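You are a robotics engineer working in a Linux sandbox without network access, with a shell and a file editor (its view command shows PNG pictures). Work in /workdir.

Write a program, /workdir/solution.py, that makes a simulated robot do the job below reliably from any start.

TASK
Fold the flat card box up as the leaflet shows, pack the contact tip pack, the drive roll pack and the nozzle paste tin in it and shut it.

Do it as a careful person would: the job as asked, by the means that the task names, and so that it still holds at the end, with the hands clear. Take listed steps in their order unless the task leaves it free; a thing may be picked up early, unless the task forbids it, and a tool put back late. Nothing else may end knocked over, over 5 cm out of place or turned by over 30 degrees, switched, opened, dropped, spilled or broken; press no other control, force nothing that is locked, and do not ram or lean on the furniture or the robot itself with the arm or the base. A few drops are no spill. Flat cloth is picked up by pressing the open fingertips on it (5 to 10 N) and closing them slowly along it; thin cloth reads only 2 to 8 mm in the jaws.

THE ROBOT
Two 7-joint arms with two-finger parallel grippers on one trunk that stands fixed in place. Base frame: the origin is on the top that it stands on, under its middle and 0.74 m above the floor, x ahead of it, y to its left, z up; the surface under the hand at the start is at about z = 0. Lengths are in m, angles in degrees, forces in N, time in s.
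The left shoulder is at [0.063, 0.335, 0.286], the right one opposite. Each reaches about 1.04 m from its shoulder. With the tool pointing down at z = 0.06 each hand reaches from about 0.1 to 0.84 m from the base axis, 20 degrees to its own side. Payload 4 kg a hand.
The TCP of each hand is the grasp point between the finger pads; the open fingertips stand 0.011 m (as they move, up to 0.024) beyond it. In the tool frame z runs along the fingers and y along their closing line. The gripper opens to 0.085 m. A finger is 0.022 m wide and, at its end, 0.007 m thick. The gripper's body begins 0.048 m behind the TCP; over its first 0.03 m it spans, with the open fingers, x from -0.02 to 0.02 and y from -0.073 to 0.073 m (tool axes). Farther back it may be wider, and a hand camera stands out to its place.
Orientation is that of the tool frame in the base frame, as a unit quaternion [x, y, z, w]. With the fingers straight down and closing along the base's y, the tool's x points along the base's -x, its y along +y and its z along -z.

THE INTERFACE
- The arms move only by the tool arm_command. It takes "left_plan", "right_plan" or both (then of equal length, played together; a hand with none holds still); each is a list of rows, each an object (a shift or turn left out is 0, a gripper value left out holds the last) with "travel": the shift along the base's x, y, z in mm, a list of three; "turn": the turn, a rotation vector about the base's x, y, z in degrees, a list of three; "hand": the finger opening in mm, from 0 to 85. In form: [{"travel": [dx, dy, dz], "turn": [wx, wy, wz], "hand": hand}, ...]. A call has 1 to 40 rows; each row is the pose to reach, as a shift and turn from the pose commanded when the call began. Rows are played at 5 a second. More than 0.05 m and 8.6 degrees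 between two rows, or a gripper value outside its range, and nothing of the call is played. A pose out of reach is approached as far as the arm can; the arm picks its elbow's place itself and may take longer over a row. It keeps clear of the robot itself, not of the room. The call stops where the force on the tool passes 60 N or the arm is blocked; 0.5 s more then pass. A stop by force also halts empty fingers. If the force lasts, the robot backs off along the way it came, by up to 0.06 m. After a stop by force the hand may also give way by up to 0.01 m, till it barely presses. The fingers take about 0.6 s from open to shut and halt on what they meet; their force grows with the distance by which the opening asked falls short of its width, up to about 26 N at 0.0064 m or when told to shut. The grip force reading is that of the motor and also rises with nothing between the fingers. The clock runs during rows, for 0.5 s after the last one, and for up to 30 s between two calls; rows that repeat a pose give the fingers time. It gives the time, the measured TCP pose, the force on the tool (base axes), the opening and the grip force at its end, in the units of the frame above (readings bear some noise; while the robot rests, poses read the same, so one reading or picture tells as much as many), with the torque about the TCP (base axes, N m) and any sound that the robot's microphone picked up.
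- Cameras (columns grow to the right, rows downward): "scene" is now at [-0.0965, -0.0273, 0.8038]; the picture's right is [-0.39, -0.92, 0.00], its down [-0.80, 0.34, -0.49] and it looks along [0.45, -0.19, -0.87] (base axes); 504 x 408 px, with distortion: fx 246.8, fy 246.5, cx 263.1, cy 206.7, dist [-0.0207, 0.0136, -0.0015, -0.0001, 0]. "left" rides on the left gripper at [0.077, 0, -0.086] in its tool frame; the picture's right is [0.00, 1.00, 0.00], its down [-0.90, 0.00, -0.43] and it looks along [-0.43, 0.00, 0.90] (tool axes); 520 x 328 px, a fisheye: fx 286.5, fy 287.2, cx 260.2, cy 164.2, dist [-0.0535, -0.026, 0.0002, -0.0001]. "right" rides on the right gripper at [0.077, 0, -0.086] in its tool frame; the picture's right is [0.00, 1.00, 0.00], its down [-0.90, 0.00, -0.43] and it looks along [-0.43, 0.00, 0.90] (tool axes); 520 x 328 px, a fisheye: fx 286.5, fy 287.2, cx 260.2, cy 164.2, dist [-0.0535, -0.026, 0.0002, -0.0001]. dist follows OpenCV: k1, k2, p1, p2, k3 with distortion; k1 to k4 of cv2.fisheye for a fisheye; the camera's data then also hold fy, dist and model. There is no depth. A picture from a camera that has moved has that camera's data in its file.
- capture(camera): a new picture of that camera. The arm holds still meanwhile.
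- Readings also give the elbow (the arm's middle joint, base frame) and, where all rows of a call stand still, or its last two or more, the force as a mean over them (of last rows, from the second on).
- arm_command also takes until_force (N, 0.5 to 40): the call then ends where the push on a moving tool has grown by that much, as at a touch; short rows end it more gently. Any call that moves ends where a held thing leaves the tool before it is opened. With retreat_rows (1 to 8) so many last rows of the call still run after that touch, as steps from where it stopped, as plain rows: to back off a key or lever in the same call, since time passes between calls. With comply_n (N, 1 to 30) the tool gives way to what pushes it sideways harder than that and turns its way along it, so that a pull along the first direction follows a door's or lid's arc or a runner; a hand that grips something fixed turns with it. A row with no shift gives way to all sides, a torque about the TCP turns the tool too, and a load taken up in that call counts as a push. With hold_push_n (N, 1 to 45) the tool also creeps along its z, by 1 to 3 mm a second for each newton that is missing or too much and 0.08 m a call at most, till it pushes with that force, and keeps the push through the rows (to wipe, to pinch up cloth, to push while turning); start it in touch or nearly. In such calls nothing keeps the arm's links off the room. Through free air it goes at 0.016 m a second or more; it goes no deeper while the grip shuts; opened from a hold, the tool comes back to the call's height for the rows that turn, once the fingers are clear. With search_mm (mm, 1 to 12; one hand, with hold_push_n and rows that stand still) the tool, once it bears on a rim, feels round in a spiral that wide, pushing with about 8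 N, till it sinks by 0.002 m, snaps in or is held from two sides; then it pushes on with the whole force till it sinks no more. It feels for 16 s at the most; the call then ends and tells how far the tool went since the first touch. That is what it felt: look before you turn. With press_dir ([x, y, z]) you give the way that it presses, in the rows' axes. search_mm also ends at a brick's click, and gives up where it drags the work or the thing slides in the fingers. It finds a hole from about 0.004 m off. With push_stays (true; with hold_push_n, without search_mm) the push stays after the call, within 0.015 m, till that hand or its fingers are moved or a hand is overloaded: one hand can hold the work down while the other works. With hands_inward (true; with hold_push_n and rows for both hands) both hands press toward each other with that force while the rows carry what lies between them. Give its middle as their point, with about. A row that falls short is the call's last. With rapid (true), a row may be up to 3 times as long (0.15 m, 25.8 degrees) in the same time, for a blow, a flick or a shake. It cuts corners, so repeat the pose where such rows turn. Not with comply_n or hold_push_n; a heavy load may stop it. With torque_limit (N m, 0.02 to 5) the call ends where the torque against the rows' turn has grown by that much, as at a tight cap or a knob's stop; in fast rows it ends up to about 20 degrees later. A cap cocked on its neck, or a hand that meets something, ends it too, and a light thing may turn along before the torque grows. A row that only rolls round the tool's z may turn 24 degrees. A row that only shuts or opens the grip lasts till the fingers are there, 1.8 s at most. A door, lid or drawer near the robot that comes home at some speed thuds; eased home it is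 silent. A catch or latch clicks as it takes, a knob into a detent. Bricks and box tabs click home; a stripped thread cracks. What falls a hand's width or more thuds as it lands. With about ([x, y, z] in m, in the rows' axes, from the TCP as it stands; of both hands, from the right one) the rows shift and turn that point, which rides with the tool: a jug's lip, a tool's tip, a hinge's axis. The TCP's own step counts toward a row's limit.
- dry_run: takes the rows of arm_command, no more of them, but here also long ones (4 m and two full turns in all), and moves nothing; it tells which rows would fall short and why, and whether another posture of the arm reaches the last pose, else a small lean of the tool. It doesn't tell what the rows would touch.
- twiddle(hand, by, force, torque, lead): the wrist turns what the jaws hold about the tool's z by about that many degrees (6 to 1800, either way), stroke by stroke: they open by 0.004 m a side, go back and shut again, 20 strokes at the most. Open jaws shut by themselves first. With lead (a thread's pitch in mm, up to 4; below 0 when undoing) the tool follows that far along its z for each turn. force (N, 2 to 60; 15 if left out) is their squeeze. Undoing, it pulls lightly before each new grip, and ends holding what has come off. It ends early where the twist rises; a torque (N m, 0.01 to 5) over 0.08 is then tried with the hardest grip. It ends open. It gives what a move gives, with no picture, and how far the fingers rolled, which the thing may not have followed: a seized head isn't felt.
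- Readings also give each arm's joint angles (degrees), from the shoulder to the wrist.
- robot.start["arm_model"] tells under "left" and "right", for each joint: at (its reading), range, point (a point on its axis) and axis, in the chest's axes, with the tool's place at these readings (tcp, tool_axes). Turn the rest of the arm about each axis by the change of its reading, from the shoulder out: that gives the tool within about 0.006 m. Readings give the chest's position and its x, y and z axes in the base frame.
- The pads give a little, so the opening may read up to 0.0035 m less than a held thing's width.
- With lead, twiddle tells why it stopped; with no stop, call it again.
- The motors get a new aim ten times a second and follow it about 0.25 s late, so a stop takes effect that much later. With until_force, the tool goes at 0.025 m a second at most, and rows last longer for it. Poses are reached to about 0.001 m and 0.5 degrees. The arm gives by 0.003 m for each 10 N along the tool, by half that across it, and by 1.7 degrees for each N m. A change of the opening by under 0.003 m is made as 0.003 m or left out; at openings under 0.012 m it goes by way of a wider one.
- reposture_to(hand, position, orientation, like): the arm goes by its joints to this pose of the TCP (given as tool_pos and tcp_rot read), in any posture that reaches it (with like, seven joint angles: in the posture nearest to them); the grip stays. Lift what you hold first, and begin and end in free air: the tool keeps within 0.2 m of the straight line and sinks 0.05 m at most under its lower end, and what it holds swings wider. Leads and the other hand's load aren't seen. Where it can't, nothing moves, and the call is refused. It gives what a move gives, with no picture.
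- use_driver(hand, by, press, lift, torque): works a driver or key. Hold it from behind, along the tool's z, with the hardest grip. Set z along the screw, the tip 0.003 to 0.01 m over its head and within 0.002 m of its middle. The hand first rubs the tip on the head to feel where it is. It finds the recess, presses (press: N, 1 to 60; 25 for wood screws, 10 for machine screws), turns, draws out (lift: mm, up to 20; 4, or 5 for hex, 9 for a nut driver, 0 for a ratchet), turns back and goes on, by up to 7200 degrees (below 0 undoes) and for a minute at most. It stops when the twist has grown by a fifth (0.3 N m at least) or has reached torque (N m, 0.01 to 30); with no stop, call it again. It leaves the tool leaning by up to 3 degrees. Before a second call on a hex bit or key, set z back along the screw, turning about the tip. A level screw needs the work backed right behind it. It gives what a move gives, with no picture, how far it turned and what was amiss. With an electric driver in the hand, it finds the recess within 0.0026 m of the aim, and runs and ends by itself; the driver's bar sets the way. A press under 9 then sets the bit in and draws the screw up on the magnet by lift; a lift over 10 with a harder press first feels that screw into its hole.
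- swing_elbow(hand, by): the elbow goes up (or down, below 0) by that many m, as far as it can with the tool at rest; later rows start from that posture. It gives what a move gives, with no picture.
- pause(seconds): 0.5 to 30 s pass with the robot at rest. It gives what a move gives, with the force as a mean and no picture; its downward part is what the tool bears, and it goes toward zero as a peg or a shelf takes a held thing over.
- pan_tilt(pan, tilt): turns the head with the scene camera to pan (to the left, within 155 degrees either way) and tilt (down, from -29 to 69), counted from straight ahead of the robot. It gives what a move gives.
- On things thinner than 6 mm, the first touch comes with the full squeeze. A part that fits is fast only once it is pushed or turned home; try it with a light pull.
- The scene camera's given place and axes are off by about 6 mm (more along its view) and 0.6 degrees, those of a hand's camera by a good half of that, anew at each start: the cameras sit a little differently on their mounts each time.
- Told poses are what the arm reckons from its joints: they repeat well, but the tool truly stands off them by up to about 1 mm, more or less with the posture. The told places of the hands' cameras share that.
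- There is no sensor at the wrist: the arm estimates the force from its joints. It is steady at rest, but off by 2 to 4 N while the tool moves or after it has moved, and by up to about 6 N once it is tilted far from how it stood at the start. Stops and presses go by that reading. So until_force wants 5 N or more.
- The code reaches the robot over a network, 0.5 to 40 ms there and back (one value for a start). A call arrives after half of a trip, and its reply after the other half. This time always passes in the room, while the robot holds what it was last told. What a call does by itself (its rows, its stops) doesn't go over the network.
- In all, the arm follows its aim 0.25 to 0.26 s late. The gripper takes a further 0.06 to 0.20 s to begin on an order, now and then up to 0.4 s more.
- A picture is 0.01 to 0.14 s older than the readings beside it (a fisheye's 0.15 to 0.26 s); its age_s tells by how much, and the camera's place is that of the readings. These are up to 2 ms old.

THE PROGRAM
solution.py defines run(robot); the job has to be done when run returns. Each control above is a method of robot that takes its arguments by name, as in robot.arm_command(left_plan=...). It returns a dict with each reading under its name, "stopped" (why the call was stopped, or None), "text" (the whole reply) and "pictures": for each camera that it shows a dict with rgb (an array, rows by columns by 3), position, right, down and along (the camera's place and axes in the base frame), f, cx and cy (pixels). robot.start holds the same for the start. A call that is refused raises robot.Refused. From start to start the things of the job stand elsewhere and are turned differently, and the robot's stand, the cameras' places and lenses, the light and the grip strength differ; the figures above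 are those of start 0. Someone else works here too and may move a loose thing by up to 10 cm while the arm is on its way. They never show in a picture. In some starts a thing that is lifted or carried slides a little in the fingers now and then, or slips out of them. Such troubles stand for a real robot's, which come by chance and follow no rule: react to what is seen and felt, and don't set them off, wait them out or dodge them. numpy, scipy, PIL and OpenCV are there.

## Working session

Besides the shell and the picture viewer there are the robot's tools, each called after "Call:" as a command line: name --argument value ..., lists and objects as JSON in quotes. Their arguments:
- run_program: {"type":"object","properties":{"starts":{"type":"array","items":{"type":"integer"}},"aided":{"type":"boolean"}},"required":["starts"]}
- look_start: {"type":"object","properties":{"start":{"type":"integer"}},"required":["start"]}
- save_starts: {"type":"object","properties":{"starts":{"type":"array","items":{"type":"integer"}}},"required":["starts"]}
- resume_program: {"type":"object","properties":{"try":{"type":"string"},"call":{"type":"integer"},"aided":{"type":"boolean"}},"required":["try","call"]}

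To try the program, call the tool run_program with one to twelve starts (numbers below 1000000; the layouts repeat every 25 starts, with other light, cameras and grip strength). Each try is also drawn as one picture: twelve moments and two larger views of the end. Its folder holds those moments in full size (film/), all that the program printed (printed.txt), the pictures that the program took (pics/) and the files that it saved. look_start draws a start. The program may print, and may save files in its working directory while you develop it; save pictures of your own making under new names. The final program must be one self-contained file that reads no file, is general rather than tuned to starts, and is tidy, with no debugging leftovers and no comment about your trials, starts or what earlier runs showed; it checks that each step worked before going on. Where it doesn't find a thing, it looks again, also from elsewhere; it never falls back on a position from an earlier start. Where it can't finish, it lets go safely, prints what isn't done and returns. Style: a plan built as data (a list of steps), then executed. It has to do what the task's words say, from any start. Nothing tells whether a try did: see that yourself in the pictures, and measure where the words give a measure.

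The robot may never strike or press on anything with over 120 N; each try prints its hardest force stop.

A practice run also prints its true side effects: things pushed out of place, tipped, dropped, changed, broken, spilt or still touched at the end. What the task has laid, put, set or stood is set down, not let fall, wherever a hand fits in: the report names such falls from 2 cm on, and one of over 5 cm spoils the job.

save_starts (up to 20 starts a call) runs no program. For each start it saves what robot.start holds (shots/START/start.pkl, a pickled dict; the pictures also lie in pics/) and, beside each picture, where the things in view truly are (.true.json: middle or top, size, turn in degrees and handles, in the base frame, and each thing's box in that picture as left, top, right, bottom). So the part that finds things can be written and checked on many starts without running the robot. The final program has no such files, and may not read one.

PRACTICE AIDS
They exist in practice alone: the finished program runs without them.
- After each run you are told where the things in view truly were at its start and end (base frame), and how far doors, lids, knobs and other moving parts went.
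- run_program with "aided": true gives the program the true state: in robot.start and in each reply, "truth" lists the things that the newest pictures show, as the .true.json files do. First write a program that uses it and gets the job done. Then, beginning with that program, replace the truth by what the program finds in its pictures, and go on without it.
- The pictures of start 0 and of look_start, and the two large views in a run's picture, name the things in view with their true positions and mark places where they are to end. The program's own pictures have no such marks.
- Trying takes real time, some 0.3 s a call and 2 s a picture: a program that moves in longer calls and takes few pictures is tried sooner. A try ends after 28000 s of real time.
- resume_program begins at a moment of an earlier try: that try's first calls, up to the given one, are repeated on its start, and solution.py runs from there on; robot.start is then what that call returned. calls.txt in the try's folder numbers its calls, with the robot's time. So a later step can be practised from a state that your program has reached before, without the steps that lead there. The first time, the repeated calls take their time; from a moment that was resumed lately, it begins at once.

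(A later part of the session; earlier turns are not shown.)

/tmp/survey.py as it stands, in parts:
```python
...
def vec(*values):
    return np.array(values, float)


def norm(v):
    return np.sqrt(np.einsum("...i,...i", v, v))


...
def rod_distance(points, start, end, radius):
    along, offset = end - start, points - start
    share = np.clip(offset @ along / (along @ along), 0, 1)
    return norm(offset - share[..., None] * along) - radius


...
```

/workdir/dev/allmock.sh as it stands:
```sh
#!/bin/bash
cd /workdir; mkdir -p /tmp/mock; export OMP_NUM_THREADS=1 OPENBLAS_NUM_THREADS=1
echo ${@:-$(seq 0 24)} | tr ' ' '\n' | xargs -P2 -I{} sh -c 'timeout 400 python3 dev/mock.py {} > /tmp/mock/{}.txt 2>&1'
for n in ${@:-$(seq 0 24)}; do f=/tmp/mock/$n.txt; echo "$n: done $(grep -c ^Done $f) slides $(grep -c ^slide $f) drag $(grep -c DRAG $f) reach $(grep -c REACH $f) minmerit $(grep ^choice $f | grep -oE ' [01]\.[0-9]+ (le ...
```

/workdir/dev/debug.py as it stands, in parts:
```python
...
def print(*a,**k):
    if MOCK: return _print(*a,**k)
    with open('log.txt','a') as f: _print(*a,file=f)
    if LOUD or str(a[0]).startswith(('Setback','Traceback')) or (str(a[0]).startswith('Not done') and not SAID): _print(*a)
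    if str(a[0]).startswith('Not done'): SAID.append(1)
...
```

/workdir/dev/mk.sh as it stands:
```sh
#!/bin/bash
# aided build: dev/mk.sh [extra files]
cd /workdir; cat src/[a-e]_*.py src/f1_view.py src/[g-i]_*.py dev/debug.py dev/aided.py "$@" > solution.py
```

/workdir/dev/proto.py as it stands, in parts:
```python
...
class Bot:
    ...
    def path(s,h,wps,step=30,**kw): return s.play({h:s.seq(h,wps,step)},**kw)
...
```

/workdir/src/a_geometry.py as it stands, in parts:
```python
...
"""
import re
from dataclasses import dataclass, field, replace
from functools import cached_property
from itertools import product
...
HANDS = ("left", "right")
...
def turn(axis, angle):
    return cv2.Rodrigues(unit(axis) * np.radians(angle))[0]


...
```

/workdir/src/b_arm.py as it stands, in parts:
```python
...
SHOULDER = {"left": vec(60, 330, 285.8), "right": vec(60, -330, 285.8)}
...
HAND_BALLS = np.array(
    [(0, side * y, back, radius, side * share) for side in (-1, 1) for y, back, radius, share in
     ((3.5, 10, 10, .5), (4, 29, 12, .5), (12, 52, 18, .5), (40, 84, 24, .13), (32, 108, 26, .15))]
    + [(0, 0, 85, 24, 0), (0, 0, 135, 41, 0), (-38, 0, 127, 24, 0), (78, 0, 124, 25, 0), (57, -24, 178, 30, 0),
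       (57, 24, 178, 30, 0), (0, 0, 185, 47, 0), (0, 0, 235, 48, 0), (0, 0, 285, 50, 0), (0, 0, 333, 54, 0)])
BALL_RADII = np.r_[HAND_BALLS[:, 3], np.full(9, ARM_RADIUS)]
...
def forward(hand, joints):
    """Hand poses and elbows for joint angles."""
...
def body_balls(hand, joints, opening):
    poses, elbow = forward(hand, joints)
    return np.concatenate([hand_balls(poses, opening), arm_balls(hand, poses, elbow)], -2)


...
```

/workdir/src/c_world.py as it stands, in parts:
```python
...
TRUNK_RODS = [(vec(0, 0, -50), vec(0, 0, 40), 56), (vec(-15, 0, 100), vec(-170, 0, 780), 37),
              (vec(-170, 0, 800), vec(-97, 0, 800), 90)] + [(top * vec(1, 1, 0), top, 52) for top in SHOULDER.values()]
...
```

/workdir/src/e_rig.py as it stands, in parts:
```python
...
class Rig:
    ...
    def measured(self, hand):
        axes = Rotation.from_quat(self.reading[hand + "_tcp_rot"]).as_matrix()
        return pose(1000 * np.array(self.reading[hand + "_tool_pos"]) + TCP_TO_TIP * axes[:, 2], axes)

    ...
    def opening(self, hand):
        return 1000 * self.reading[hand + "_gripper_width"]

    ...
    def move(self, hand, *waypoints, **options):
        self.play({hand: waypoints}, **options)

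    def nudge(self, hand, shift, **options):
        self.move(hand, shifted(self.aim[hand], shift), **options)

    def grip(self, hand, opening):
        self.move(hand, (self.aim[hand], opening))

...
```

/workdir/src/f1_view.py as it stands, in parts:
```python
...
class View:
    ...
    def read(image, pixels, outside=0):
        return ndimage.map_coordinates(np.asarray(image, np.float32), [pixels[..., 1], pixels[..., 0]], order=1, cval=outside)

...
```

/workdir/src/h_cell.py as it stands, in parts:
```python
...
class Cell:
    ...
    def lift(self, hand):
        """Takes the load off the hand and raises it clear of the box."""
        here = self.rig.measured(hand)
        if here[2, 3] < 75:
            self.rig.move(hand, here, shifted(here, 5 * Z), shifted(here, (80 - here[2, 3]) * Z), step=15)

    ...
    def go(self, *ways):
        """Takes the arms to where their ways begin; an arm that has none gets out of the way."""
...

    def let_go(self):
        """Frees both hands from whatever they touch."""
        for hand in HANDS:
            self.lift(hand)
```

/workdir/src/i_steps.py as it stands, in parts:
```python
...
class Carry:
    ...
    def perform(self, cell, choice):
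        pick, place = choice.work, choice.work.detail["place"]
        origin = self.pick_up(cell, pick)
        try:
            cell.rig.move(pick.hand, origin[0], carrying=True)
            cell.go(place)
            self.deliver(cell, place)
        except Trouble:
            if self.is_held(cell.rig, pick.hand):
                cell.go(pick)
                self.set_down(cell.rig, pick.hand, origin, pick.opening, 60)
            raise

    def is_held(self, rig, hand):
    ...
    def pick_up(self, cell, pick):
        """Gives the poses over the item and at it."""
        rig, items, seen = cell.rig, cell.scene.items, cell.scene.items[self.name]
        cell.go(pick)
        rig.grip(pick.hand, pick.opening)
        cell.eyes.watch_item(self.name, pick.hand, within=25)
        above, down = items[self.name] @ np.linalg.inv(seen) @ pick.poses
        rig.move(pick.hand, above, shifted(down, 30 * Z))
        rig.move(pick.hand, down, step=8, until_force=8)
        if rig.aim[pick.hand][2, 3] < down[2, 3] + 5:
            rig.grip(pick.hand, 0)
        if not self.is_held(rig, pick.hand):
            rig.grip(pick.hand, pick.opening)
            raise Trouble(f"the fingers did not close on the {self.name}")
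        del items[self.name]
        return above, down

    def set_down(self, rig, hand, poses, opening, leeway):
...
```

```bash
cd /workdir && python - <<'E'
p='src/h_cell.py'; s=open(p).read()
a=s.index('    def let_go(self):')
s=s[:a]+'''    def let_go(self):
        """Frees both hands from whatever they touch or pinch. One that is in the other's way gets a second turn."""
        for hand in HANDS + HANDS[:1]:
            with suppress(Trouble):
                if 1 < self.rig.opening(hand) < 15:
                    self.rig.move(hand, self.rig.measured(hand), (self.rig.measured(hand), 30))
                self.lift(hand)


'''
open(p,'w').write(s)
p='src/a_geometry.py'; s=open(p).read()
s=s.replace("import re\n","import re\nfrom contextlib import suppress\n"); open(p,'w').write(s)
p='src/i_steps.py'; s=open(p).read()
s=s.replace('''                cell.go(pick)
                self.set_down(cell.rig, pick.hand, origin, pick.opening, 60)
            raise
''','''                self.put_back(cell, pick)
            raise

    def put_back(self, cell, pick):
        with suppress(Trouble):
            cell.go(pick)
        cell.rig.nudge(pick.hand, -cell.rig.aim[pick.hand][2, 3] * Z, step=6, until_force=6)
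        cell.rig.grip(pick.hand, pick.opening)
''')
s=s.replace('''        origin = self.pick_up(cell, pick)
        try:
            cell.rig.move(pick.hand, origin[0], carrying=True)
''','''        self.pick_up(cell, pick)
        try:
            cell.rig.nudge(pick.hand, 80 * Z, carrying=True)
''').replace('''        """Gives the poses over the item and at it."""
''','').replace('''        del items[self.name]
        return above, down
''','''        del items[self.name]
''')
open(p,'w').write(s)
E
cat >> dev/debug.py <<'E'
_run=run
def run(robot):
    try: _run(robot)
    except Exception:
        import traceback; print('Traceback '+traceback.format_exc()[-900:])
E
dev/mk.sh && dev/allmock.sh 2 3 5 9 16 21; grep -h "ITEM\|MOVED \[ *-\?[0-9][0-9]" runs/067*/log.txt | head
```

```text
2: done 15 slides 9 drag 0 reach 0 minmerit  0.66 left |  |  | mock ok 334 calls 653 s; cpu 18
3: done 15 slides 6 drag 0 reach 0 minmerit  0.43 right |  |  | mock ok 313 calls 609 s; cpu 21
5: done 15 slides 10 drag 0 reach 0 minmerit  0.71 right |  |  | mock ok 344 calls 680 s; cpu 22
9: done 15 slides 10 drag 1 reach 0 minmerit  0.45 right |  |  | mock ok 361 calls 692 s; cpu 21
16: done 15 slides 9 drag 0 reach 0 minmerit  0.55 left |  |  | mock ok 369 calls 718 s; cpu 22
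21: done 15 slides 5 drag 1 reach 2 minmerit  0.43 left |  |  | mock ok 294 calls 567 s; cpu 20
```

Call:
run_program --starts '[2,3,5,9,16,21]' --aided true

```text
start 2: the program ran to its end; ended at 857 s after 494 calls; force stops 0; side effects: none; picture: runs/068_start2/film.png
truly, at the start (base frame, m): flat card box middle [0.279, -0.358, 0.002], turned 55.0 degrees; contact tip pack middle [0.396, -0.56, 0.009], turned -160.0 degrees; flat card box inside top [0.277, -0.357, 0.003], turned 55.0 degrees; drive roll pack middle [0.522, -0.445, 0.009], turned 44.0 degrees; nozzle paste tin middle [0.575, -0.619, 0.01], turned 76.0 degrees; leaflet middle [0.506, -0.158, 0.133], turned -36.0 degrees; flat card box left front ear middle [0.297, -0.509, 0.002], turned to -0.0 degrees (shut 90.0, open 0.0); flat card box inner wall middle [0.411, -0.452, 0.002], turned to -0.0 degrees (shut 90.0, open 0.0); flat card box wall top middle [0.387, -0.435, 0.002], turned to -0.0 degrees (shut 90.0, open 0.0); flat card box front wall middle [0.363, -0.418, 0.002], turned to -0.0 degrees (shut 90.0, open 0.0); flat card box left side middle [0.213, -0.45, 0.002], turned to -0.0 degrees (shut 90.0, open 0.0); flat card box right back ear middle [0.261, -0.206, 0.002], turned to 0.0 degrees (shut 90.0, open 0.0); flat card box right side middle [0.344, -0.266, 0.002], turned to -0.0 degrees (shut 90.0, open 0.0); flat card box right front ear middle [0.428, -0.325, 0.002], turned to -0.0 degrees (shut 90.0, open 0.0); flat card box right lid wing middle [0.171, -0.156, 0.002], turned to 0.0 degrees (shut 90.0, open 0.0); flat card box back wall middle [0.195, -0.298, 0.002], turned to -0.0 degrees (shut 90.0, open 0.0)
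truly, at the end (base frame, m): flat card box middle [0.349, -0.351, 0.002], turned 161.0 degrees; flat card box wall top middle [0.373, -0.281, 0.055], turned to 81.8 degrees (shut 90.0, open 0.0); flat card box lid middle [0.347, -0.358, 0.055], turned to 91.7 degrees (shut 90.0, open 0.0); flat card box front wall middle [0.374, -0.278, 0.028], turned to 89.5 degrees (shut 90.0, open 0.0); flat card box lid flap middle [0.37, -0.289, 0.034], turned to 88.0 degrees (shut 90.0, open 0.0); flat card box inner wall middle [0.371, -0.285, 0.029], turned to 97.4 degrees (shut 90.0, open 0.0); flat card box back wall middle [0.325, -0.425, 0.028], turned to 87.6 degrees (shut 90.0, open 0.0); flat card box left lid wing middle [0.425, -0.38, 0.035], turned to 93.2 degrees (shut 90.0, open 0.0); leaflet middle [0.506, -0.158, 0.133], turned -36.0 degrees; flat card box right lid wing middle [0.271, -0.329, 0.035], turned to 92.9 degrees (shut 90.0, open 0.0); flat card box left side middle [0.431, -0.378, 0.028], turned to 89.8 degrees (shut 90.0, open 0.0); flat card box right side middle [0.267, -0.323, 0.028], turned to 89.7 degrees (shut 90.0, open 0.0)
truly, parts that move: flat card box left front ear turns from 90 (shut) to 0 (open) degrees: -0 at the start, -73.3 to 172.1 on the way, 89.6 at the end; flat card box inner wall turns from 90 (shut) to 0 (open) degrees: -0 at the start, -0 to 111.3 on the way, 97.4 at the end; flat card box wall top turns from 90 (shut) to 0 (open) degrees: -0 at the start, -0 to 97.4 on the way, 81.8 at the end; flat card box front wall turns from 90 (shut) to 0 (open) degrees: -0 at the start, -0 to 90.4 on the way, 89.5 at the end; flat card box left side turns from 90 (shut) to 0 (open) degrees: -0 at the start, -0 to 159.4 on the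 way, 89.8 at the end; flat card box right back ear turns from 90 (shut) to 0 (open) degrees: 0 at the start, -71.3 to 172.1 on the way, 91.6 at the end; flat card box right side turns from 90 (shut) to 0 (open) degrees: -0 at the start, -0 to 158.8 on the way, 89.7 at the end; flat card box right front ear turns from 90 (shut) to 0 (open) degrees: -0 at the start, -71.3 to 172.1 on the way, 89.6 at the end
Setback: it did not work out to raise the right side

start 3: the program ran to its end; ended at 724 s after 428 calls; force stops 0; side effects: none; picture: runs/068_start3/film.png
truly, at the start (base frame, m): flat card box middle [0.212, -0.255, 0.002], turned 54.0 degrees; contact tip pack middle [0.249, -0.542, 0.009], turned 168.0 degrees; flat card box inside top [0.211, -0.254, 0.003], turned 54.0 degrees; drive roll pack middle [0.441, -0.374, 0.009], turned 118.0 degrees; nozzle paste tin middle [0.384, -0.522, 0.01], turned 131.0 degrees; leaflet middle [0.496, -0.1, 0.133], turned -51.0 degrees; flat card box right side middle [0.278, -0.163, 0.002], turned to -0.0 degrees (shut 90.0, open 0.0); flat card box right back ear middle [0.195, -0.103, 0.002], turned to 0.0 degrees (shut 90.0, open 0.0); flat card box right front ear middle [0.361, -0.223, 0.002], turned to -0.0 degrees (shut 90.0, open 0.0); flat card box right lid wing middle [0.106, -0.052, 0.002], turned to 0.0 degrees (shut 90.0, open 0.0); flat card box inner wall middle [0.344, -0.35, 0.002], turned to -0.0 degrees (shut 90.0, open 0.0); flat card box back wall middle [0.128, -0.194, 0.002], turned to -0.0 degrees (shut 90.0, open 0.0); flat card box front wall middle [0.296, -0.315, 0.002], turned to -0.0 degrees (shut 90.0, open 0.0); flat card box left front ear middle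 [0.229, -0.406, 0.002], turned to -0.0 degrees (shut 90.0, open 0.0); flat card box wall top middle [0.32, -0.333, 0.002], turned to -0.0 degrees (shut 90.0, open 0.0); flat card box lid middle [0.049, -0.137, 0.002], turned to 0.0 degrees (shut 90.0, open 0.0)
truly, at the end (base frame, m): flat card box middle [0.311, -0.318, 0.002], turned 45.0 degrees; flat card box wall top middle [0.363, -0.37, 0.055], turned to 81.8 degrees (shut 90.0, open 0.0); flat card box front wall middle [0.366, -0.373, 0.028], turned to 89.5 degrees (shut 90.0, open 0.0); flat card box lid middle [0.306, -0.313, 0.052], turned to 94.2 degrees (shut 90.0, open 0.0); flat card box back wall middle [0.256, -0.264, 0.028], turned to 87.8 degrees (shut 90.0, open 0.0); flat card box right lid wing middle [0.365, -0.258, 0.032], turned to 93.3 degrees (shut 90.0, open 0.0); flat card box left lid wing middle [0.251, -0.373, 0.032], turned to 93.9 degrees (shut 90.0, open 0.0); flat card box right side middle [0.372, -0.257, 0.028], turned to 90.4 degrees (shut 90.0, open 0.0); flat card box left side middle [0.25, -0.38, 0.028], turned to 90.4 degrees (shut 90.0, open 0.0); leaflet middle [0.496, -0.1, 0.133], turned -51.0 degrees
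truly, parts that move: flat card box right side turns from 90 (shut) to 0 (open) degrees: -0 at the start, -0 to 160.2 on the way, 90.4 at the end; flat card box right back ear turns from 90 (shut) to 0 (open) degrees: 0 at the start, -75.9 to 172 on the way, 91.6 at the end; flat card box right front ear turns from 90 (shut) to 0 (open) degrees: -0 at the start, -76 to 172 on the way, 89.6 at the end; flat card box right lid wing turns from 90 (shut) to 0 (open) degrees: 0 at the start, 0 to 159.5 on the way, 93.3 at the end; flat card box inner wall turns from 90 (shut) to 0 (open) degrees: -0 at the start, -0 to 109 on the way, 97.3 at the end; flat card box back wall turns from 90 (shut) to 0 (open) degrees: -0 at the start, -0.3 to 90.5 on the way, 87.8 at the end; flat card box front wall turns from 90 (shut) to 0 (open) degrees: -0 at the start, -0 to 90.5 on the way, 89.5 at the end; flat card box left front ear turns from 90 (shut) to 0 (open) degrees: -0 at the start, -76.6 to 172 on the way, 89.6 at the end

start 5: the program ran to its end; ended at 879 s after 484 calls; force stops 0; side effects: none; picture: runs/068_start5/film.png
truly, at the start (base frame, m): flat card box middle [0.274, -0.418, 0.002], turned 53.0 degrees; contact tip pack middle [0.557, -0.499, 0.009], turned -125.0 degrees; flat card box inside top [0.273, -0.417, 0.003], turned 53.0 degrees; drive roll pack middle [0.468, -0.67, 0.009], turned 155.0 degrees; nozzle paste tin middle [0.389, -0.617, 0.01], turned 118.0 degrees; leaflet middle [0.468, -0.148, 0.133], turned -54.0 degrees; flat card box inner wall middle [0.404, -0.516, 0.002], turned to -0.0 degrees (shut 90.0, open 0.0); flat card box wall top middle [0.38, -0.498, 0.002], turned to -0.0 degrees (shut 90.0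, open 0.0); flat card box front wall middle [0.357, -0.48, 0.002], turned to -0.0 degrees (shut 90.0, open 0.0); flat card box left front ear middle [0.287, -0.57, 0.002], turned to -0.0 degrees (shut 90.0, open 0.0); flat card box right front ear middle [0.424, -0.39, 0.002], turned to -0.0 degrees (shut 90.0, open 0.0); flat card box left side middle [0.206, -0.508, 0.002], turned to -0.0 degrees (shut 90.0, open 0.0); flat card box right side middle [0.343, -0.328, 0.002], turned to -0.0 degrees (shut 90.0, open 0.0); flat card box back wall middle [0.192, -0.355, 0.002], turned to -0.0 degrees (shut 90.0, open 0.0); flat card box left back ear middle [0.124, -0.445, 0.002], turned to 0.0 degrees (shut 90.0, open 0.0)
truly, at the end (base frame, m): flat card box middle [0.279, -0.375, 0.002], turned -124.0 degrees; flat card box wall top middle [0.218, -0.334, 0.055], turned to 80.5 degrees (shut 90.0, open 0.0); flat card box front wall middle [0.215, -0.332, 0.028], turned to 89.5 degrees (shut 90.0, open 0.0); flat card box lid flap middle [0.225, -0.339, 0.033], turned to 87.6 degrees (shut 90.0, open 0.0); flat card box lid middle [0.285, -0.379, 0.055], turned to 92.1 degrees (shut 90.0, open 0.0); flat card box back wall middle [0.344, -0.418, 0.028], turned to 87.6 degrees (shut 90.0, open 0.0); flat card box right lid wing middle [0.237, -0.444, 0.035], turned to 92.3 degrees (shut 90.0, open 0.0); flat card box left lid wing middle [0.327, -0.309, 0.035], turned to 91.8 degrees (shut 90.0, open 0.0); flat card box right side middle [0.231, -0.447, 0.028], turned to 90.3 degrees (shut 90.0, open 0.0); flat card box left side middle [0.327, -0.302, 0.028], turned to 89.6 degrees (shut 90.0, open 0.0); leaflet middle [0.468, -0.148, 0.133], turned -54.0 degrees
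truly, parts that move: flat card box inner wall turns from 90 (shut) to 0 (open) degrees: -0 at the start, -0 to 105.8 on the way, 98.7 at the end; flat card box wall top turns from 90 (shut) to 0 (open) degrees: -0 at the start, -0 to 97.5 on the way, 80.5 at the end; flat card box front wall turns from 90 (shut) to 0 (open) degrees: -0 at the start, -0 to 90.5 on the way, 89.5 at the end; flat card box left front ear turns from 90 (shut) to 0 (open) degrees: -0 at the start, -73.3 to 172 on the way, 89.6 at the end; flat card box right front ear turns from 90 (shut) to 0 (open) degrees: -0 at the start, -75.5 to 172 on the way, 89.6 at the end; flat card box left side turns from 90 (shut) to 0 (open) degrees: -0 at the start, -0 to 159.4 on the way, 89.6 at the end; flat card box right side turns from 90 (shut) to 0 (open) degrees: -0 at the start, -0 to 160.1 on the way, 90.3 at the end; flat card box back wall turns from 90 (shut) to 0 (open) degrees: -0 at the start, -0.3 to 90.5 on the way, 87.6 at the end
Setback: the fingers did not close on the contact tip pack
Setback: the contact tip pack has been moved (np.float64(70.03570517957252), np.float64(1.0000000000006293))

start 9: the program ran to its end; ended at 915 s after 511 calls; force stops 0; side effects: none; picture: runs/068_start9/film.png
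truly, at the start (base frame, m): flat card box middle [0.184, -0.057, 0.002], turned -174.0 degrees; contact tip pack middle [0.215, 0.224, 0.009], turned -176.0 degrees; flat card box inside top [0.184, -0.059, 0.003], turned -174.0 degrees; drive roll pack middle [0.036, 0.155, 0.009], turned 165.0 degrees; nozzle paste tin middle [0.269, 0.147, 0.01], turned -27.0 degrees; flat card box left side middle [0.297, -0.045, 0.002], turned to -0.0 degrees (shut 90.0, open 0.0); flat card box left front ear middle [0.285, 0.057, 0.002], turned to -0.0 degrees (shut 90.0, open 0.0); flat card box left back ear middle [0.308, -0.147, 0.002], turned to 0.0 degrees (shut 90.0, open 0.0); flat card box front wall middle [0.173, 0.045, 0.002], turned to -0.0 degrees (shut 90.0, open 0.0); flat card box wall top middle [0.17, 0.075, 0.002], turned to -0.0 degrees (shut 90.0, open 0.0); flat card box inner wall middle [0.167, 0.104, 0.002], turned to -0.0 degrees (shut 90.0, open 0.0); flat card box back wall middle [0.195, -0.16, 0.002], turned to -0.0 degrees (shut 90.0, open 0.0); flat card box left lid wing middle [0.308, -0.249, 0.002], turned to 0.0 degrees (shut 90.0, open 0.0); flat card box lid middle [0.206, -0.257, 0.002], turned to 0.0 degrees (shut 90.0, open 0.0); flat card box right side middle [0.072, -0.07, 0.002], turned to -0.0 degrees (shut 90.0, open 0.0); flat card box right front ear middle [0.061, 0.032, 0.002], turned to -0.0 degrees (shut 90.0, open 0.0)
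truly, at the end (base frame, m): flat card box middle [0.221, -0.487, 0.002], turned 115.0 degrees; flat card box wall top middle [0.288, -0.456, 0.055], turned to 82.3 degrees (shut 90.0, open 0.0); flat card box front wall middle [0.291, -0.454, 0.028], turned to 89.5 degrees (shut 90.0, open 0.0); flat card box lid middle [0.215, -0.49, 0.055], turned to 91.8 degrees (shut 90.0, open 0.0); flat card box lid flap middle [0.28, -0.459, 0.034], turned to 87.9 degrees (shut 90.0, open 0.0); flat card box inner wall middle [0.284, -0.457, 0.029], turned to 96.9 degrees (shut 90.0, open 0.0); flat card box back wall middle [0.151, -0.519, 0.028], turned to 87.6 degrees (shut 90.0, open 0.0); flat card box left lid wing middle [0.252, -0.562, 0.035], turned to 93.0 degrees (shut 90.0, open 0.0); flat card box left side middle [0.257, -0.565, 0.028], turned to 90.2 degrees (shut 90.0, open 0.0); flat card box right side middle [0.185, -0.408, 0.028], turned to 90.1 degrees (shut 90.0, open 0.0)
truly, parts that move: flat card box left side turns from 90 (shut) to 0 (open) degrees: -0 at the start, -0 to 160.4 on the way, 90.2 at the end; flat card box left front ear turns from 90 (shut) to 0 (open) degrees: -0 at the start, -76.6 to 172 on the way, 89.6 at the end; flat card box left back ear turns from 90 (shut) to 0 (open) degrees: 0 at the start, -76.6 to 172 on the way, 90.1 at the end; flat card box front wall turns from 90 (shut) to 0 (open) degrees: -0 at the start, -0 to 90 on the way, 89.5 at the end; flat card box wall top turns from 90 (shut) to 0 (open) degrees: -0 at the start, -0.1 to 96.5 on the way, 82.3 at the end; flat card box inner wall turns from 90 (shut) to 0 (open) degrees: -0 at the start, -0 to 109.4 on the way, 96.9 at the end; flat card box back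 wall turns from 90 (shut) to 0 (open) degrees: -0 at the start, -0.5 to 90.5 on the way, 87.6 at the end; flat card box left lid wing turns from 90 (shut) to 0 (open) degrees: 0 at the start, 0 to 158.8 on the way, 93 at the end
Setback: the arm stopped: out of reach

start 16: the program ran to its end; ended at 633 s after 350 calls; force stops 0; side effects: none; picture: runs/068_start16/film.png
truly, at the start (base frame, m): flat card box middle [0.12, -0.17, 0.002], turned -163.0 degrees; contact tip pack middle [0.213, 0.136, 0.009], turned -141.0 degrees; flat card box inside top [0.121, -0.172, 0.003], turned -163.0 degrees; drive roll pack middle [0.135, 0.139, 0.009], turned -85.0 degrees; nozzle paste tin middle [0.174, 0.324, 0.01], turned -31.0 degrees; flat card box left back ear middle [0.258, -0.236, 0.002], turned to 0.0 degrees (shut 90.0, open 0.0); flat card box left side middle [0.229, -0.138, 0.002], turned to -0.0 degrees (shut 90.0, open 0.0); flat card box left lid wing middle [0.277, -0.337, 0.002], turned to 0.0 degrees (shut 90.0, open 0.0); flat card box left front ear middle [0.199, -0.04, 0.002], turned to -0.0 degrees (shut 90.0, open 0.0); flat card box back wall middle [0.15, -0.269, 0.002], turned to -0.0 degrees (shut 90.0, open 0.0)
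truly, at the end (base frame, m): flat card box middle [0.214, -0.581, 0.002], turned 71.0 degrees; contact tip pack middle [0.213, 0.136, 0.009], turned -141.0 degrees; flat card box inside top [0.212, -0.581, 0.003], turned 71.0 degrees; drive roll pack middle [0.135, 0.139, 0.009], turned -85.0 degrees; nozzle paste tin middle [0.174, 0.324, 0.01], turned -31.0 degrees; flat card box left side middle [0.186, -0.663, 0.028], turned to 90.2 degrees (shut 90.0, open 0.0); flat card box left back ear middle [0.127, -0.612, 0.028], turned to 91.6 degrees (shut 90.0, open 0.0); flat card box wall top middle [0.284, -0.605, 0.055], turned to 81.4 degrees (shut 90.0, open 0.0); flat card box inner wall middle [0.28, -0.604, 0.029], turned to 97.7 degrees (shut 90.0, open 0.0); flat card box front wall middle [0.287, -0.606, 0.028], turned to 89.5 degrees (shut 90.0, open 0.0); flat card box back wall middle [0.116, -0.548, 0.006], turned to 8.7 degrees (shut 90.0, open 0.0); flat card box lid flap middle [-0.036, -0.497, 0.081], turned to 66.8 degrees (shut 90.0, open 0.0); flat card box right back ear middle [0.164, -0.504, 0.028], turned to 91.5 degrees (shut 90.0, open 0.0); flat card box right side middle [0.242, -0.499, 0.028], turned to 90.3 degrees (shut 90.0, open 0.0); flat card box right lid wing middle [0.058, -0.443, 0.054], turned to 93.0 degrees (shut 90.0, open 0.0); flat card box left lid wing middle [-0.008, -0.614, 0.035], turned to 0.0 degrees (shut 90.0, open 0.0)
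truly, parts that move: flat card box left back ear turns from 90 (shut) to 0 (open) degrees: 0 at the start, -69.7 to 172.1 on the way, 91.6 at the end; flat card box left side turns from 90 (shut) to 0 (open) degrees: -0 at the start, -0 to 158.3 on the way, 90.2 at the end; flat card box left lid wing turns from 90 (shut) to 0 (open) degrees: 0 at the start, 0 to 0 on the way, 0 at the end; flat card box left front ear turns from 90 (shut) to 0 (open) degrees: -0 at the start, -69.7 to 172 on the way, 89.6 at the end; flat card box back wall turns from 90 (shut) to 0 (open) degrees: -0 at the start, -0.7 to 90.2 on the way, 8.7 at the end; flat card box lid flap turns from 90 (shut) to 0 (open) degrees: 0 at the start, -21.3 to 116.9 on the way, 66.8 at the end; flat card box lid turns from 90 (shut) to 0 (open) degrees: 0 at the start, -0.3 to 50.4 on the way, 11.6 at the end; flat card box right lid wing turns from 90 (shut) to 0 (open) degrees: 0 at the start, 0 to 159.1 on the way, 93 at the end
Setback: the arm stopped: out of reach
Setback: the arm stopped: out of reach
Setback: the arm stopped: out of reach
Not done: fold the lid's left wing

start 21: the program ran to its end; ended at 742 s after 445 calls; force stops 1, the hardest at 60 N; side effects: none; picture: runs/068_start21/film.png
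truly, at the start (base frame, m): flat card box middle [0.286, -0.297, 0.002], turned 32.0 degrees; contact tip pack middle [0.618, -0.59, 0.009], turned 107.0 degrees; flat card box inside top [0.285, -0.296, 0.003], turned 32.0 degrees; drive roll pack middle [0.428, -0.588, 0.009], turned 65.0 degrees; nozzle paste tin middle [0.453, -0.678, 0.01], turned -154.0 degrees; leaflet middle [0.461, -0.061, 0.133], turned -56.0 degrees; flat card box right lid wing middle [0.262, -0.07, 0.002], turned to 0.0 degrees (shut 90.0, open 0.0); flat card box right back ear middle [0.326, -0.15, 0.002], turned to 0.0 degrees (shut 90.0, open 0.0); flat card box right side middle [0.381, -0.236, 0.002], turned to -0.0 degrees (shut 90.0, open 0.0); flat card box lid middle [0.177, -0.127, 0.002], turned to 0.0 degrees (shut 90.0, open 0.0); flat card box back wall middle [0.23, -0.21, 0.002], turned to -0.0 degrees (shut 90.0, open 0.0); flat card box inner wall middle [0.373, -0.434, 0.002], turned to -0.0 degrees (shut 90.0, open 0.0); flat card box lid flap middle [0.127, -0.049, 0.002], turned to 0.0 degrees (shut 90.0, open 0.0); flat card box wall top middle [0.357, -0.409, 0.002], turned to -0.0 degrees (shut 90.0, open 0.0); flat card box left front ear middle [0.245, -0.444, 0.002], turned to -0.0 degrees (shut 90.0, open 0.0); flat card box front wall middle [0.341, -0.384, 0.002], turned to -0.0 degrees (shut 90.0, open 0.0)
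truly, at the end (base frame, m): flat card box middle [0.338, -0.373, 0.002], turned 41.0 degrees; flat card box inside top [0.337, -0.372, 0.003], turned 41.0 degrees; flat card box wall top middle [0.386, -0.429, 0.055], turned to 80.2 degrees (shut 90.0, open 0.0); flat card box front wall middle [0.388, -0.432, 0.028], turned to 89.6 degrees (shut 90.0, open 0.0); flat card box inner wall middle [0.383, -0.426, 0.03], turned to 98.9 degrees (shut 90.0, open 0.0); flat card box lid middle [0.333, -0.368, 0.052], turned to 93.9 degrees (shut 90.0, open 0.0); flat card box lid flap middle [0.38, -0.423, 0.028], turned to 85.9 degrees (shut 90.0, open 0.0); flat card box back wall middle [0.287, -0.315, 0.028], turned to 87.8 degrees (shut 90.0, open 0.0); flat card box right lid wing middle [0.396, -0.317, 0.032], turned to 92.5 degrees (shut 90.0, open 0.0); flat card box right side middle [0.403, -0.317, 0.028], turned to 89.8 degrees (shut 90.0, open 0.0); flat card box left lid wing middle [0.274, -0.423, 0.032], turned to 92.9 degrees (shut 90.0, open 0.0); flat card box left side middle [0.272, -0.43, 0.028], turned to 90.1 degrees (shut 90.0, open 0.0); leaflet middle [0.461, -0.061, 0.133], turned -56.0 degrees
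truly, parts that move: flat card box right lid wing turns from 90 (shut) to 0 (open) degrees: 0 at the start, 0 to 158.1 on the way, 92.5 at the end; flat card box right back ear turns from 90 (shut) to 0 (open) degrees: 0 at the start, -77.3 to 172 on the way, 91.7 at the end; flat card box right side turns from 90 (shut) to 0 (open) degrees: -0 at the start, -0 to 160.6 on the way, 89.8 at the end; flat card box lid turns from 90 (shut) to 0 (open) degrees: 0 at the start, -0.3 to 93.9 on the way, 93.9 at the end; flat card box back wall turns from 90 (shut) to 0 (open) degrees: -0 at the start, -0.1 to 90.5 on the way, 87.8 at the end; flat card box inner wall turns from 90 (shut) to 0 (open) degrees: -0 at the start, -0 to 110.6 on the way, 98.9 at the end; flat card box lid flap turns from 90 (shut) to 0 (open) degrees: 0 at the start, -21.5 to 118.1 on the way, 85.9 at the end; flat card box wall top turns from 90 (shut) to 0 (open) degrees: -0 at the start, -0 to 96 on the way, 80.2 at the end
Setback: the arm stopped: stopped in row 5 (right hand): the force on the tool passed its limit at 60 N (the readings are from after the stop); the commanded pose is now the measured one
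Setback: the box has been moved
```

```bash
cd /workdir; for s in 2 5 9 16 21; do echo "=== $s"; grep -v stride runs/068_start$s/log.txt | grep -m2 -B5 -A2 Setback | cut -c1-190; done; grep -h "peek \(kinked\|pinched\|up\)" runs/068*/log.txt | cut -c1-110 | sort | head -20; grep -c "by rows" runs/068*/log.txt
```

```text
=== 2
bench [ 353.6 -199.9] -44.5 [690.5 347.9] leaflet [ 506. -158.] -36 box [ 279. -358.] 55 ['contact tip pack', 'drive roll pack', 'nozzle paste tin']
choice raise the right side 0.89 left [153.5   0.    3. ] [ 0.  0. -1.] hold [-50.    0.    7.8] [ 0.3  0.3 -0.9]
   catch off -2.8 [13.9 -0.5  5.8] table -0.7
   overfold [1.1 0.  0.4] [-0.2 -0.   0.1]
  look Rbear=0 Rfear=-0 Rside=0
Setback: it did not work out to raise the right side
choice raise the right side 0.89 left [153.5   0.    3. ] [ 0.  0. -1.] hold [-50.    0.    7.8] [ 0.3  0.3 -0.9]
   catch off -2.7 [14.3 -1.4  5.4] table -0.5
=== 5
   catch off -3.4 [11.8 -0.7  3.6] table -0.3
   overfold [1.5 1.  3.3] [-0.   0.1 -0.8]
  look Rwing=92
Done: fold the lid's right wing 675.8 cpu 22
choice pack the contact tip pack 0.7 right [ 555.1 -501.7    7.5] [-0.2 -0.3 -0.9]
Setback: the fingers did not close on the contact tip pack
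choice pack the contact tip pack 0.7 right [ 555.1 -501.7    7.5] [-0.2 -0.3 -0.9]
Setback: the contact tip pack has been moved (np.float64(70.03570517957252), np.float64(1.0000000000006293))
choice pack the contact tip pack 0.67 right [ 486.2 -489.7    7.5] [-0.2 -0.3 -0.9]
  look back=13 lid=13
=== 9
  look Lwing=93
Done: fold the lid's left wing 721.2 cpu 24
choice pack the contact tip pack 1.0 right [215. 224.   3.] [ 0.  0. -1.]
   by rows left
   ! 725.6 left hand out of reach, approached as far as the arm can: row 4 (row 4: the arm would meet the other arm; short by 0.017 m and 2.0 degrees)
Setback: the arm stopped: out of reach
choice pack the contact tip pack 1.0 right [215. 224.   3.] [ 0.  0. -1.]
   placed 42.0 [-0.3 -1.4 -2.2] [ 0.2 -0.3  0.3]
=== 16
slide right 0.73 [ 46.8 148.5] -54 pinch
slide right 0.92 [-93.2  61.7] -63 pinch
choice fold the lid's left wing 0.59 right [-141.  220.    3.] [ 0.   0.4 -0.9] hold [  0.  220.   10.1] [-0.5 -0.5 -0.8]
   by rows left
   ! 631.2 left hand out of reach, approached as far as the arm can: row 6 (row 6: the arm would meet the other arm; short by 0.01 m and 2.0 degrees)
Setback: the arm stopped: out of reach
choice fold the lid's left wing 0.59 right [-141.  220.    3.] [ 0.   0.4 -0.9] hold [  0.  220.   10.1] [-0.5 -0.5 -0.8]
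   by rows left
   ! 632.3 left hand out of reach, approached as far as the arm can: row 2 (row 2: the arm would meet the other arm; short by 0.006 m and 1.0 degrees)
Setback: the arm stopped: out of reach
choice fold the lid's left wing 0.59 right [-141.  220.    3.] [ 0.   0.4 -0.9] hold [  0.  220.   10.1] [-0.5 -0.5 -0.8]
   by rows left
=== 21
  peek kinked Lwing=0 Rwing=0 back=0 flap=16 lid=-0 [-0.8  3.4 -1.5] [ 2.  -1.7 33.1]
   ! 397.9 stops so far: 1, the hardest at 60 N
   ! 397.9 stopped in row 5 (right hand): the force on the tool passed its limit at 60 N (the readings are from after the stop); the commanded pose is now the measured one
   ! 399.8 stops so far: 1, the hardest at 60 N
   ! 401.7 stops so far: 1, the hardest at 60 N
Setback: the arm stopped: stopped in row 5 (right hand): the force on the tool passed its limit at 60 N (the readings are from after the stop); the commanded pose is now the measured one
choice fold the back wall up and lay the lid back 0.65 left [ 25. 332.   3.] [-0.4  0.  -0.9] hold [25.   0.   7.8] [ 0.   0.4 -0.9]
   ! 402.6 stops so far: 1, the hardest at 60 N
   ! 403.5 stops so far: 1, the hardest at 60 N
   ! 405.1 stops so far: 1, the hardest at 60 N
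  look MOVED [ -1.1 -11.1] 1 back=0 flap=17 lid=-0
Setback: the box has been moved
choice fold the back wall up and lay the lid back 0.64 left [ 25. 332.   3.] [-0.4  0.  -0.9] hold [25.   0.   7.8] [ 0.   0.4 -0.9]
   ! 405.9 stops so far: 1, the hardest at 60 N
  peek kinked Lwing=0 Rwing=0 back=0 flap=16 lid=-0 [-0.8  3.4 -1.5] [ 2.  -1.7 33.1]
  peek kinked Lwing=0 Rwing=0 back=0 flap=29 lid=-0 [-1.5 -0.1 -1.3] [-1.1 -1.8 33.1]
  peek kinked Lwing=0 Rwing=0 back=0 flap=30 lid=-0 [ 0.3  4.3 35.2] [0.8 0.1 0.3]
  peek kinked Lwing=0 Rwing=0 back=0 flap=30 lid=-0 [ 0.5  2.1 35. ] [-0.1  1.4  0.1]
  peek kinked Lwing=0 Rwing=0 back=0 flap=31 lid=-0 [-0.7  2.  -1.1] [ 1.7 -3.7 33.5]
  peek kinked Lwing=0 Rwing=0 back=0 flap=31 lid=-0 [-1.1  4.2 37.9] [-2.1  1.4  2.4]
  peek kinked back=0 flap=30 lid=-0 [-1.1  2.5 36.6] [ 0.3 -1.7  0.5]
  peek pinched Lwing=0 Rwing=0 back=10 flap=28 lid=48 [ 0.6  2.1 34.9] [-1.7 -0.7 -0.2]
  peek pinched Lwing=0 Rwing=0 back=6 flap=27 lid=53 [ 0.3  4.1 35.1] [-0.7 -0.5  0.3]
  peek pinched Lwing=0 Rwing=0 back=9 flap=27 lid=50 [-0.9  4.1 37.8] [-1.9 -0.6  2.2]
  peek pinched Rwing=0 back=5 flap=27 lid=54 [-3.6  1.2  0.1] [-1.  -1.7 33. ]
  peek pinched back=7 flap=28 lid=52 [-1.1  2.2 36.4] [ 2.  -0.2  1.3]
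  peek pinched back=9 flap=28 lid=49 [-0.8  2.7 -0.2] [ 1.8 -3.4 33.3]
  peek up Lwing=0 Rwing=0 back=85 flap=-23 lid=29 [-3.9  4.5 -4.3] [-1.1 -1.7 32.9]
  peek up Lwing=0 Rwing=0 back=87 flap=-22 lid=26 [-3.4  3.1 -4.4] [ 2.  -3.2 33.3]
  peek up Lwing=0 Rwing=0 back=90 flap=-20 lid=21 [ 0.5  2.  35. ] [ 1.4 -4.7 -6.5]
  peek up Lwing=0 Rwing=0 back=90 flap=-21 lid=22 [-1.   3.9 37.9] [ 1.4 -2.7 -3.9]
  peek up Rwing=0 back=85 flap=-23 lid=29 [ 0.5  3.6 34.8] [ 0.9 -1.8 -3.7]
  peek up back=87 flap=-22 lid=27 [-1.2  2.1 36.3] [ 4.8 -1.1 -3.4]
runs/068_start16/log.txt:4
runs/068_start2/log.txt:0
runs/068_start21/log.txt:0
runs/068_start3/log.txt:0
runs/068_start5/log.txt:0
runs/068_start9/log.txt:1
```

```bash
cd /workdir && python - <<'E'
import sys,json,glob,numpy as np
sys.path.insert(0,'/workdir/dev')
from load import *
def rows(d):
    L=[json.loads(l) for l in open(d+'/contact.txt')]
    return [(L[i],L[i+1]) for i in range(0,len(L),2)]
def gap(l,r):
    A=body_balls('left',np.array(l['q']),l['w']*1000); B=body_balls('right',np.array(r['q']),r['w']*1000)
    G=norm(A[:,None]-B[None])-BALL_RADII[:,None]-BALL_RADII; o=np.argsort(G.ravel())[:3]; return [(round(G.ravel()[k]),*map(int,np.unravel_index(k,G.shape))) for k in o]
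for d,ts in (('runs/068_start9',(721,728)),('runs/068_start16',(622,640))):
    for l,r in rows(d):
        if ts[0]<l['t']<ts[1] : print(d,l['t'],gap(l,r),l['w'],r['w'],np.array(l['m'])[:3,3],np.array(r['m'])[:3,3],np.round(l['q']))
for d in sorted(glob.glob('runs/06[7-8]_*')):
    T={float(l.split()[1]) for l in open(d+'/calls.txt') if 'reposture' in l}
    g=sorted((gap(l,r)[0],l['t']) for l,r in rows(d) if l['t'] in T); print(d,g[:3])
print(HAND_BALLS[[3,8,12,13,14,16,17,18,19]])
E
```

```text
runs/068_start9 721.2 [(76, 2, 3), (79, 1, 3), (80, 7, 3)] 0.0 0.0 [ -23.2 -514.1   80. ] [ -60.3 -616.    84.4] [ 90.  73. -50.  49. -88. -59. -80.]
runs/068_start9 724.3 [(32, 9, 27), (39, 8, 27), (39, 16, 27)] 0.0 0.0 [ -63.2 -552.1  430. ] [ -60.3 -615.9   84.3] [ 81.  50. -55.  58. -84. -39. -77.]
runs/068_start9 725.6 [(32, 9, 27), (35, 8, 27), (38, 9, 26)] 0.0 0.0 [ -72.3 -542.6  473.2] [ -60.3 -616.    84.4] [ 79.  47. -56.  60. -81. -36. -78.]
runs/068_start9 727.5 [(55, 15, 28), (63, 9, 27), (63, 15, 27)] 0.0 0.0 [-117.8 -539.8  464.4] [ -60.4 -616.1   84.4] [ 80.  47. -51.  64. -75. -26. -75.]
runs/068_start16 622.4 [(384, 13, 28), (397, 13, 27), (407, 14, 28)] 0.0305 0.03 [404.7  40.9 340. ] [ 185.9 -662.7   24.4] [40. 19. -0. 73.  0. 88. 90.]
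runs/068_start16 623.5 [(372, 13, 28), (379, 13, 27), (394, 14, 27)] 0.0305 0.03 [404.8  40.9 340. ] [ 186.5 -663.    86.5] [40. 19. -0. 73.  0. 88. 90.]
runs/068_start16 626.6 [(132, 18, 28), (132, 17, 28), (139, 19, 28)] 0.0305 0.03 [  -9.1 -144.5  180.6] [ 186.4 -662.7   85.9] [ 71.  35. -38.  86.  16.  67.  97.]
runs/068_start16 629.5 [(118, 17, 28), (122, 16, 28), (124, 18, 28)] 0.0305 0.03 [ -69.7 -322.1  163.8] [ 186.5 -662.7   85.9] [ 81.  54. -56.  67.  58.  70. 102.]
runs/068_start16 631.2 [(103, 16, 28), (104, 17, 28), (111, 12, 28)] 0.0305 0.03 [ -61.1 -382.3  184.9] [ 186.5 -662.7   86. ] [ 84.  55. -52.  61.  63.  67. 104.]
runs/068_start16 632.3 [(103, 16, 28), (105, 17, 28), (111, 12, 28)] 0.0305 0.03 [ -61.  -382.2  185.4] [ 186.5 -662.7   85.9] [ 84.  54. -52.  62.  63.  67. 104.]
runs/068_start16 633.2 [(103, 16, 28), (105, 17, 28), (111, 12, 28)] 0.0305 0.03 [ -60.9 -382.2  185.3] [ 186.5 -662.7   85.9] [ 84.  54. -52.  62.  63.  67. 104.]
runs/067_start0 [((17, 13, 3), 545.5), ((29, 3, 3), 724.6), ((33, 3, 3), 721.8)]
runs/067_start1 [((4, 12, 4), 213.3), ((6, 13, 4), 636.1), ((6, 13, 13), 320.2)]
runs/067_start16 [((5, 19, 27), 289.6), ((7, 19, 28), 290.9), ((28, 25, 19), 163.8)]
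runs/067_start21 [((8, 13, 4), 246.5), ((23, 13, 4), 245.0), ((34, 4, 12), 209.7)]
runs/067_start22 [((20, 19, 27), 392.4), ((31, 19, 28), 574.9), ((32, 9, 12), 559.9)]
runs/067_start23 [((3, 3, 3), 198.0), ((26, 18, 28), 344.8), ((34, 19, 28), 613.4)]
runs/067_start4 [((20, 4, 12), 183.4), ((22, 3, 12), 182.3), ((24, 3, 2), 444.0)]
runs/067_start9 [((18, 19, 19), 226.2), ((27, 14, 13), 218.3), ((31, 14, 16), 228.0)]
runs/068_start16 [((8, 19, 28), 530.1), ((11, 13, 13), 356.8), ((20, 13, 3), 355.5)]
runs/068_start2 [((30, 8, 13), 815.0), ((32, 8, 3), 172.0), ((35, 8, 3), 281.9)]
runs/068_start21 [((9, 13, 4), 242.1), ((14, 15, 13), 544.5), ((23, 3, 3), 205.1)]
runs/068_start3 [((9, 12, 16), 528.7), ((10, 13, 12), 259.3), ((11, 13, 12), 260.0)]
runs/068_start5 [((18, 3, 12), 253.6), ((21, 13, 3), 549.1), ((22, 12, 12), 292.5)]
runs/068_start9 [((6, 19, 28), 584.4), ((15, 13, 9), 358.5), ((19, 3, 0), 558.6)]
[[  0.  -40.   84.   24.   -0.1]
 [  0.   40.   84.   24.    0.1]
 [-38.    0.  127.   24.    0. ]
 [ 78.    0.  124.   25.    0. ]
 [ 57.  -24.  178.   30.    0. ]
 [  0.    0.  185.   47.    0. ]
 [  0.    0.  235.   48.    0. ]
 [  0.    0.  285.   50.    0. ]
 [  0.    0.  333.   54.    0. ]]
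```

```bash
cd /workdir && python - <<'E'
import sys,json,glob,numpy as np
sys.path.insert(0,'/workdir/dev')
from load import *
def rows(d):
    L=[json.loads(l) for l in open(d+'/contact.txt')]
    return [(L[i],L[i+1]) for i in range(0,len(L),2)]
def info(l,r):
    out=[]
    for a,b in((l,r),(r,l)):
        A=body_balls(a['h'],np.array(a['q']),a['w']*1000); S=SHOULDER[b['h']]; E=forward(b['h'],np.array(b['q']))[1]
        d=[rod_distance(A,S*vec(1,1,0),S,52)-BALL_RADII, rod_distance(A,S,E,50)-BALL_RADII, np.min([rod_distance(A,*t) for t in TRUNK_RODS[:3]],0)-BALL_RADII]
        out.append([(round(x.min()),int(x.argmin())) for x in d])
    return out
for d,ts in (('runs/068_start9',(724,728)),('runs/068_start16',(629,632))):
    for l,r in rows(d):
        if ts[0]<l['t']<ts[1] : print(d,l['t'],info(l,r),np.array(l['m'])[:3,2].round(2),np.array(l['m'])[:3,0].round(2),np.round(r['q']))
for d in sorted(glob.glob('runs/06[7-8]_*')):
    I=[(info(l,r),l['t']) for l,r in rows(d)]
    print(d,[min((min(i[0][k],i[1][k]),t) for i,t in I) for k in range(3)])
E
grep -A12 "left wing 0.59" runs/068_start16/log.txt | head -5 | cut -c1-200
```

```text
runs/068_start9 724.3 [[(108, 15), (32, 9), (94, 22)], [(629, 28), (327, 28), (329, 28)]] [-0.  -0.9 -0.4] [-0.2  0.4 -0.9] [-87.  26.   2. 126.  32.  42.  43.]
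runs/068_start9 725.6 [[(130, 15), (29, 9), (94, 22)], [(629, 28), (348, 28), (329, 28)]] [-0.  -0.9 -0.3] [-0.2  0.3 -0.9] [-87.  26.   2. 126.  32.  42.  43.]
runs/068_start9 727.5 [[(125, 15), (53, 15), (86, 22)], [(629, 28), (351, 28), (329, 28)]] [-0.2 -1.  -0.2] [ 0.   0.2 -1. ] [-87.  26.   2. 126.  32.  42.  43.]
runs/068_start16 629.5 [[(35, 8), (48, 9), (79, 22)], [(616, 28), (290, 28), (327, 28)]] [ 0.1 -0.3 -1. ] [-0.5  0.8 -0.3] [-55.  24.  19. 120. -12.  37.  63.]
runs/068_start16 631.2 [[(19, 8), (28, 8), (75, 22)], [(616, 28), (283, 28), (327, 28)]] [ 0.1 -0.4 -0.9] [-0.5  0.8 -0.4] [-55.  24.  19. 120. -12.  37.  63.]
runs/067_start0 [((21, 12), 84.8), ((11, 19), 384.9), ((43, 24), 154.4)]
runs/067_start1 [((23, 15), 829.7), ((7, 19), 502.0), ((26, 2), 99.2)]
runs/067_start16 [((16, 15), 292.3), ((-1, 19), 289.6), ((33, 24), 177.3)]
runs/067_start21 [((43, 14), 303.3), ((-2, 19), 303.3), ((76, 8), 391.9)]
runs/067_start22 [((13, 8), 187.5), ((17, 19), 392.4), ((51, 13), 580.8)]
runs/067_start23 [((10, 14), 370.6), ((8, 18), 344.8), ((84, 25), 347.3)]
runs/067_start4 [((23, 15), 455.5), ((31, 19), 448.9), ((78, 25), 329.7)]
runs/067_start9 [((23, 14), 456.4), ((26, 19), 479.6), ((36, 13), 222.3)]
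runs/068_start16 [((19, 8), 631.2), ((7, 19), 530.1), ((32, 24), 166.1)]
runs/068_start2 [((31, 14), 403.4), ((30, 19), 434.8), ((45, 24), 363.1)]
runs/068_start21 [((20, 12), 446.9), ((0, 19), 299.5), ((43, 19), 564.4)]
runs/068_start3 [((11, 15), 203.8), ((20, 15), 203.8), ((29, 19), 539.5)]
runs/068_start5 [((31, 3), 872.6), ((29, 19), 109.2), ((36, 15), 415.3)]
runs/068_start9 [((23, 14), 558.6), ((5, 19), 584.4), ((30, 22), 172.4)]
choice fold the lid's left wing 0.59 right [-141.  220.    3.] [ 0.   0.4 -0.9] hold [  0.  220.   10.1] [-0.5 -0.5 -0.8]
   by rows left
   ! 631.2 left hand out of reach, approached as far as the arm can: row 6 (row 6: the arm would meet the other arm; short by 0.01 m and 2.0 degrees)
Setback: the arm stopped: out of reach
choice fold the lid's left wing 0.59 right [-141.  220.    3.] [ 0.   0.4 -0.9] hold [  0.  220.   10.1] [-0.5 -0.5 -0.8]
```

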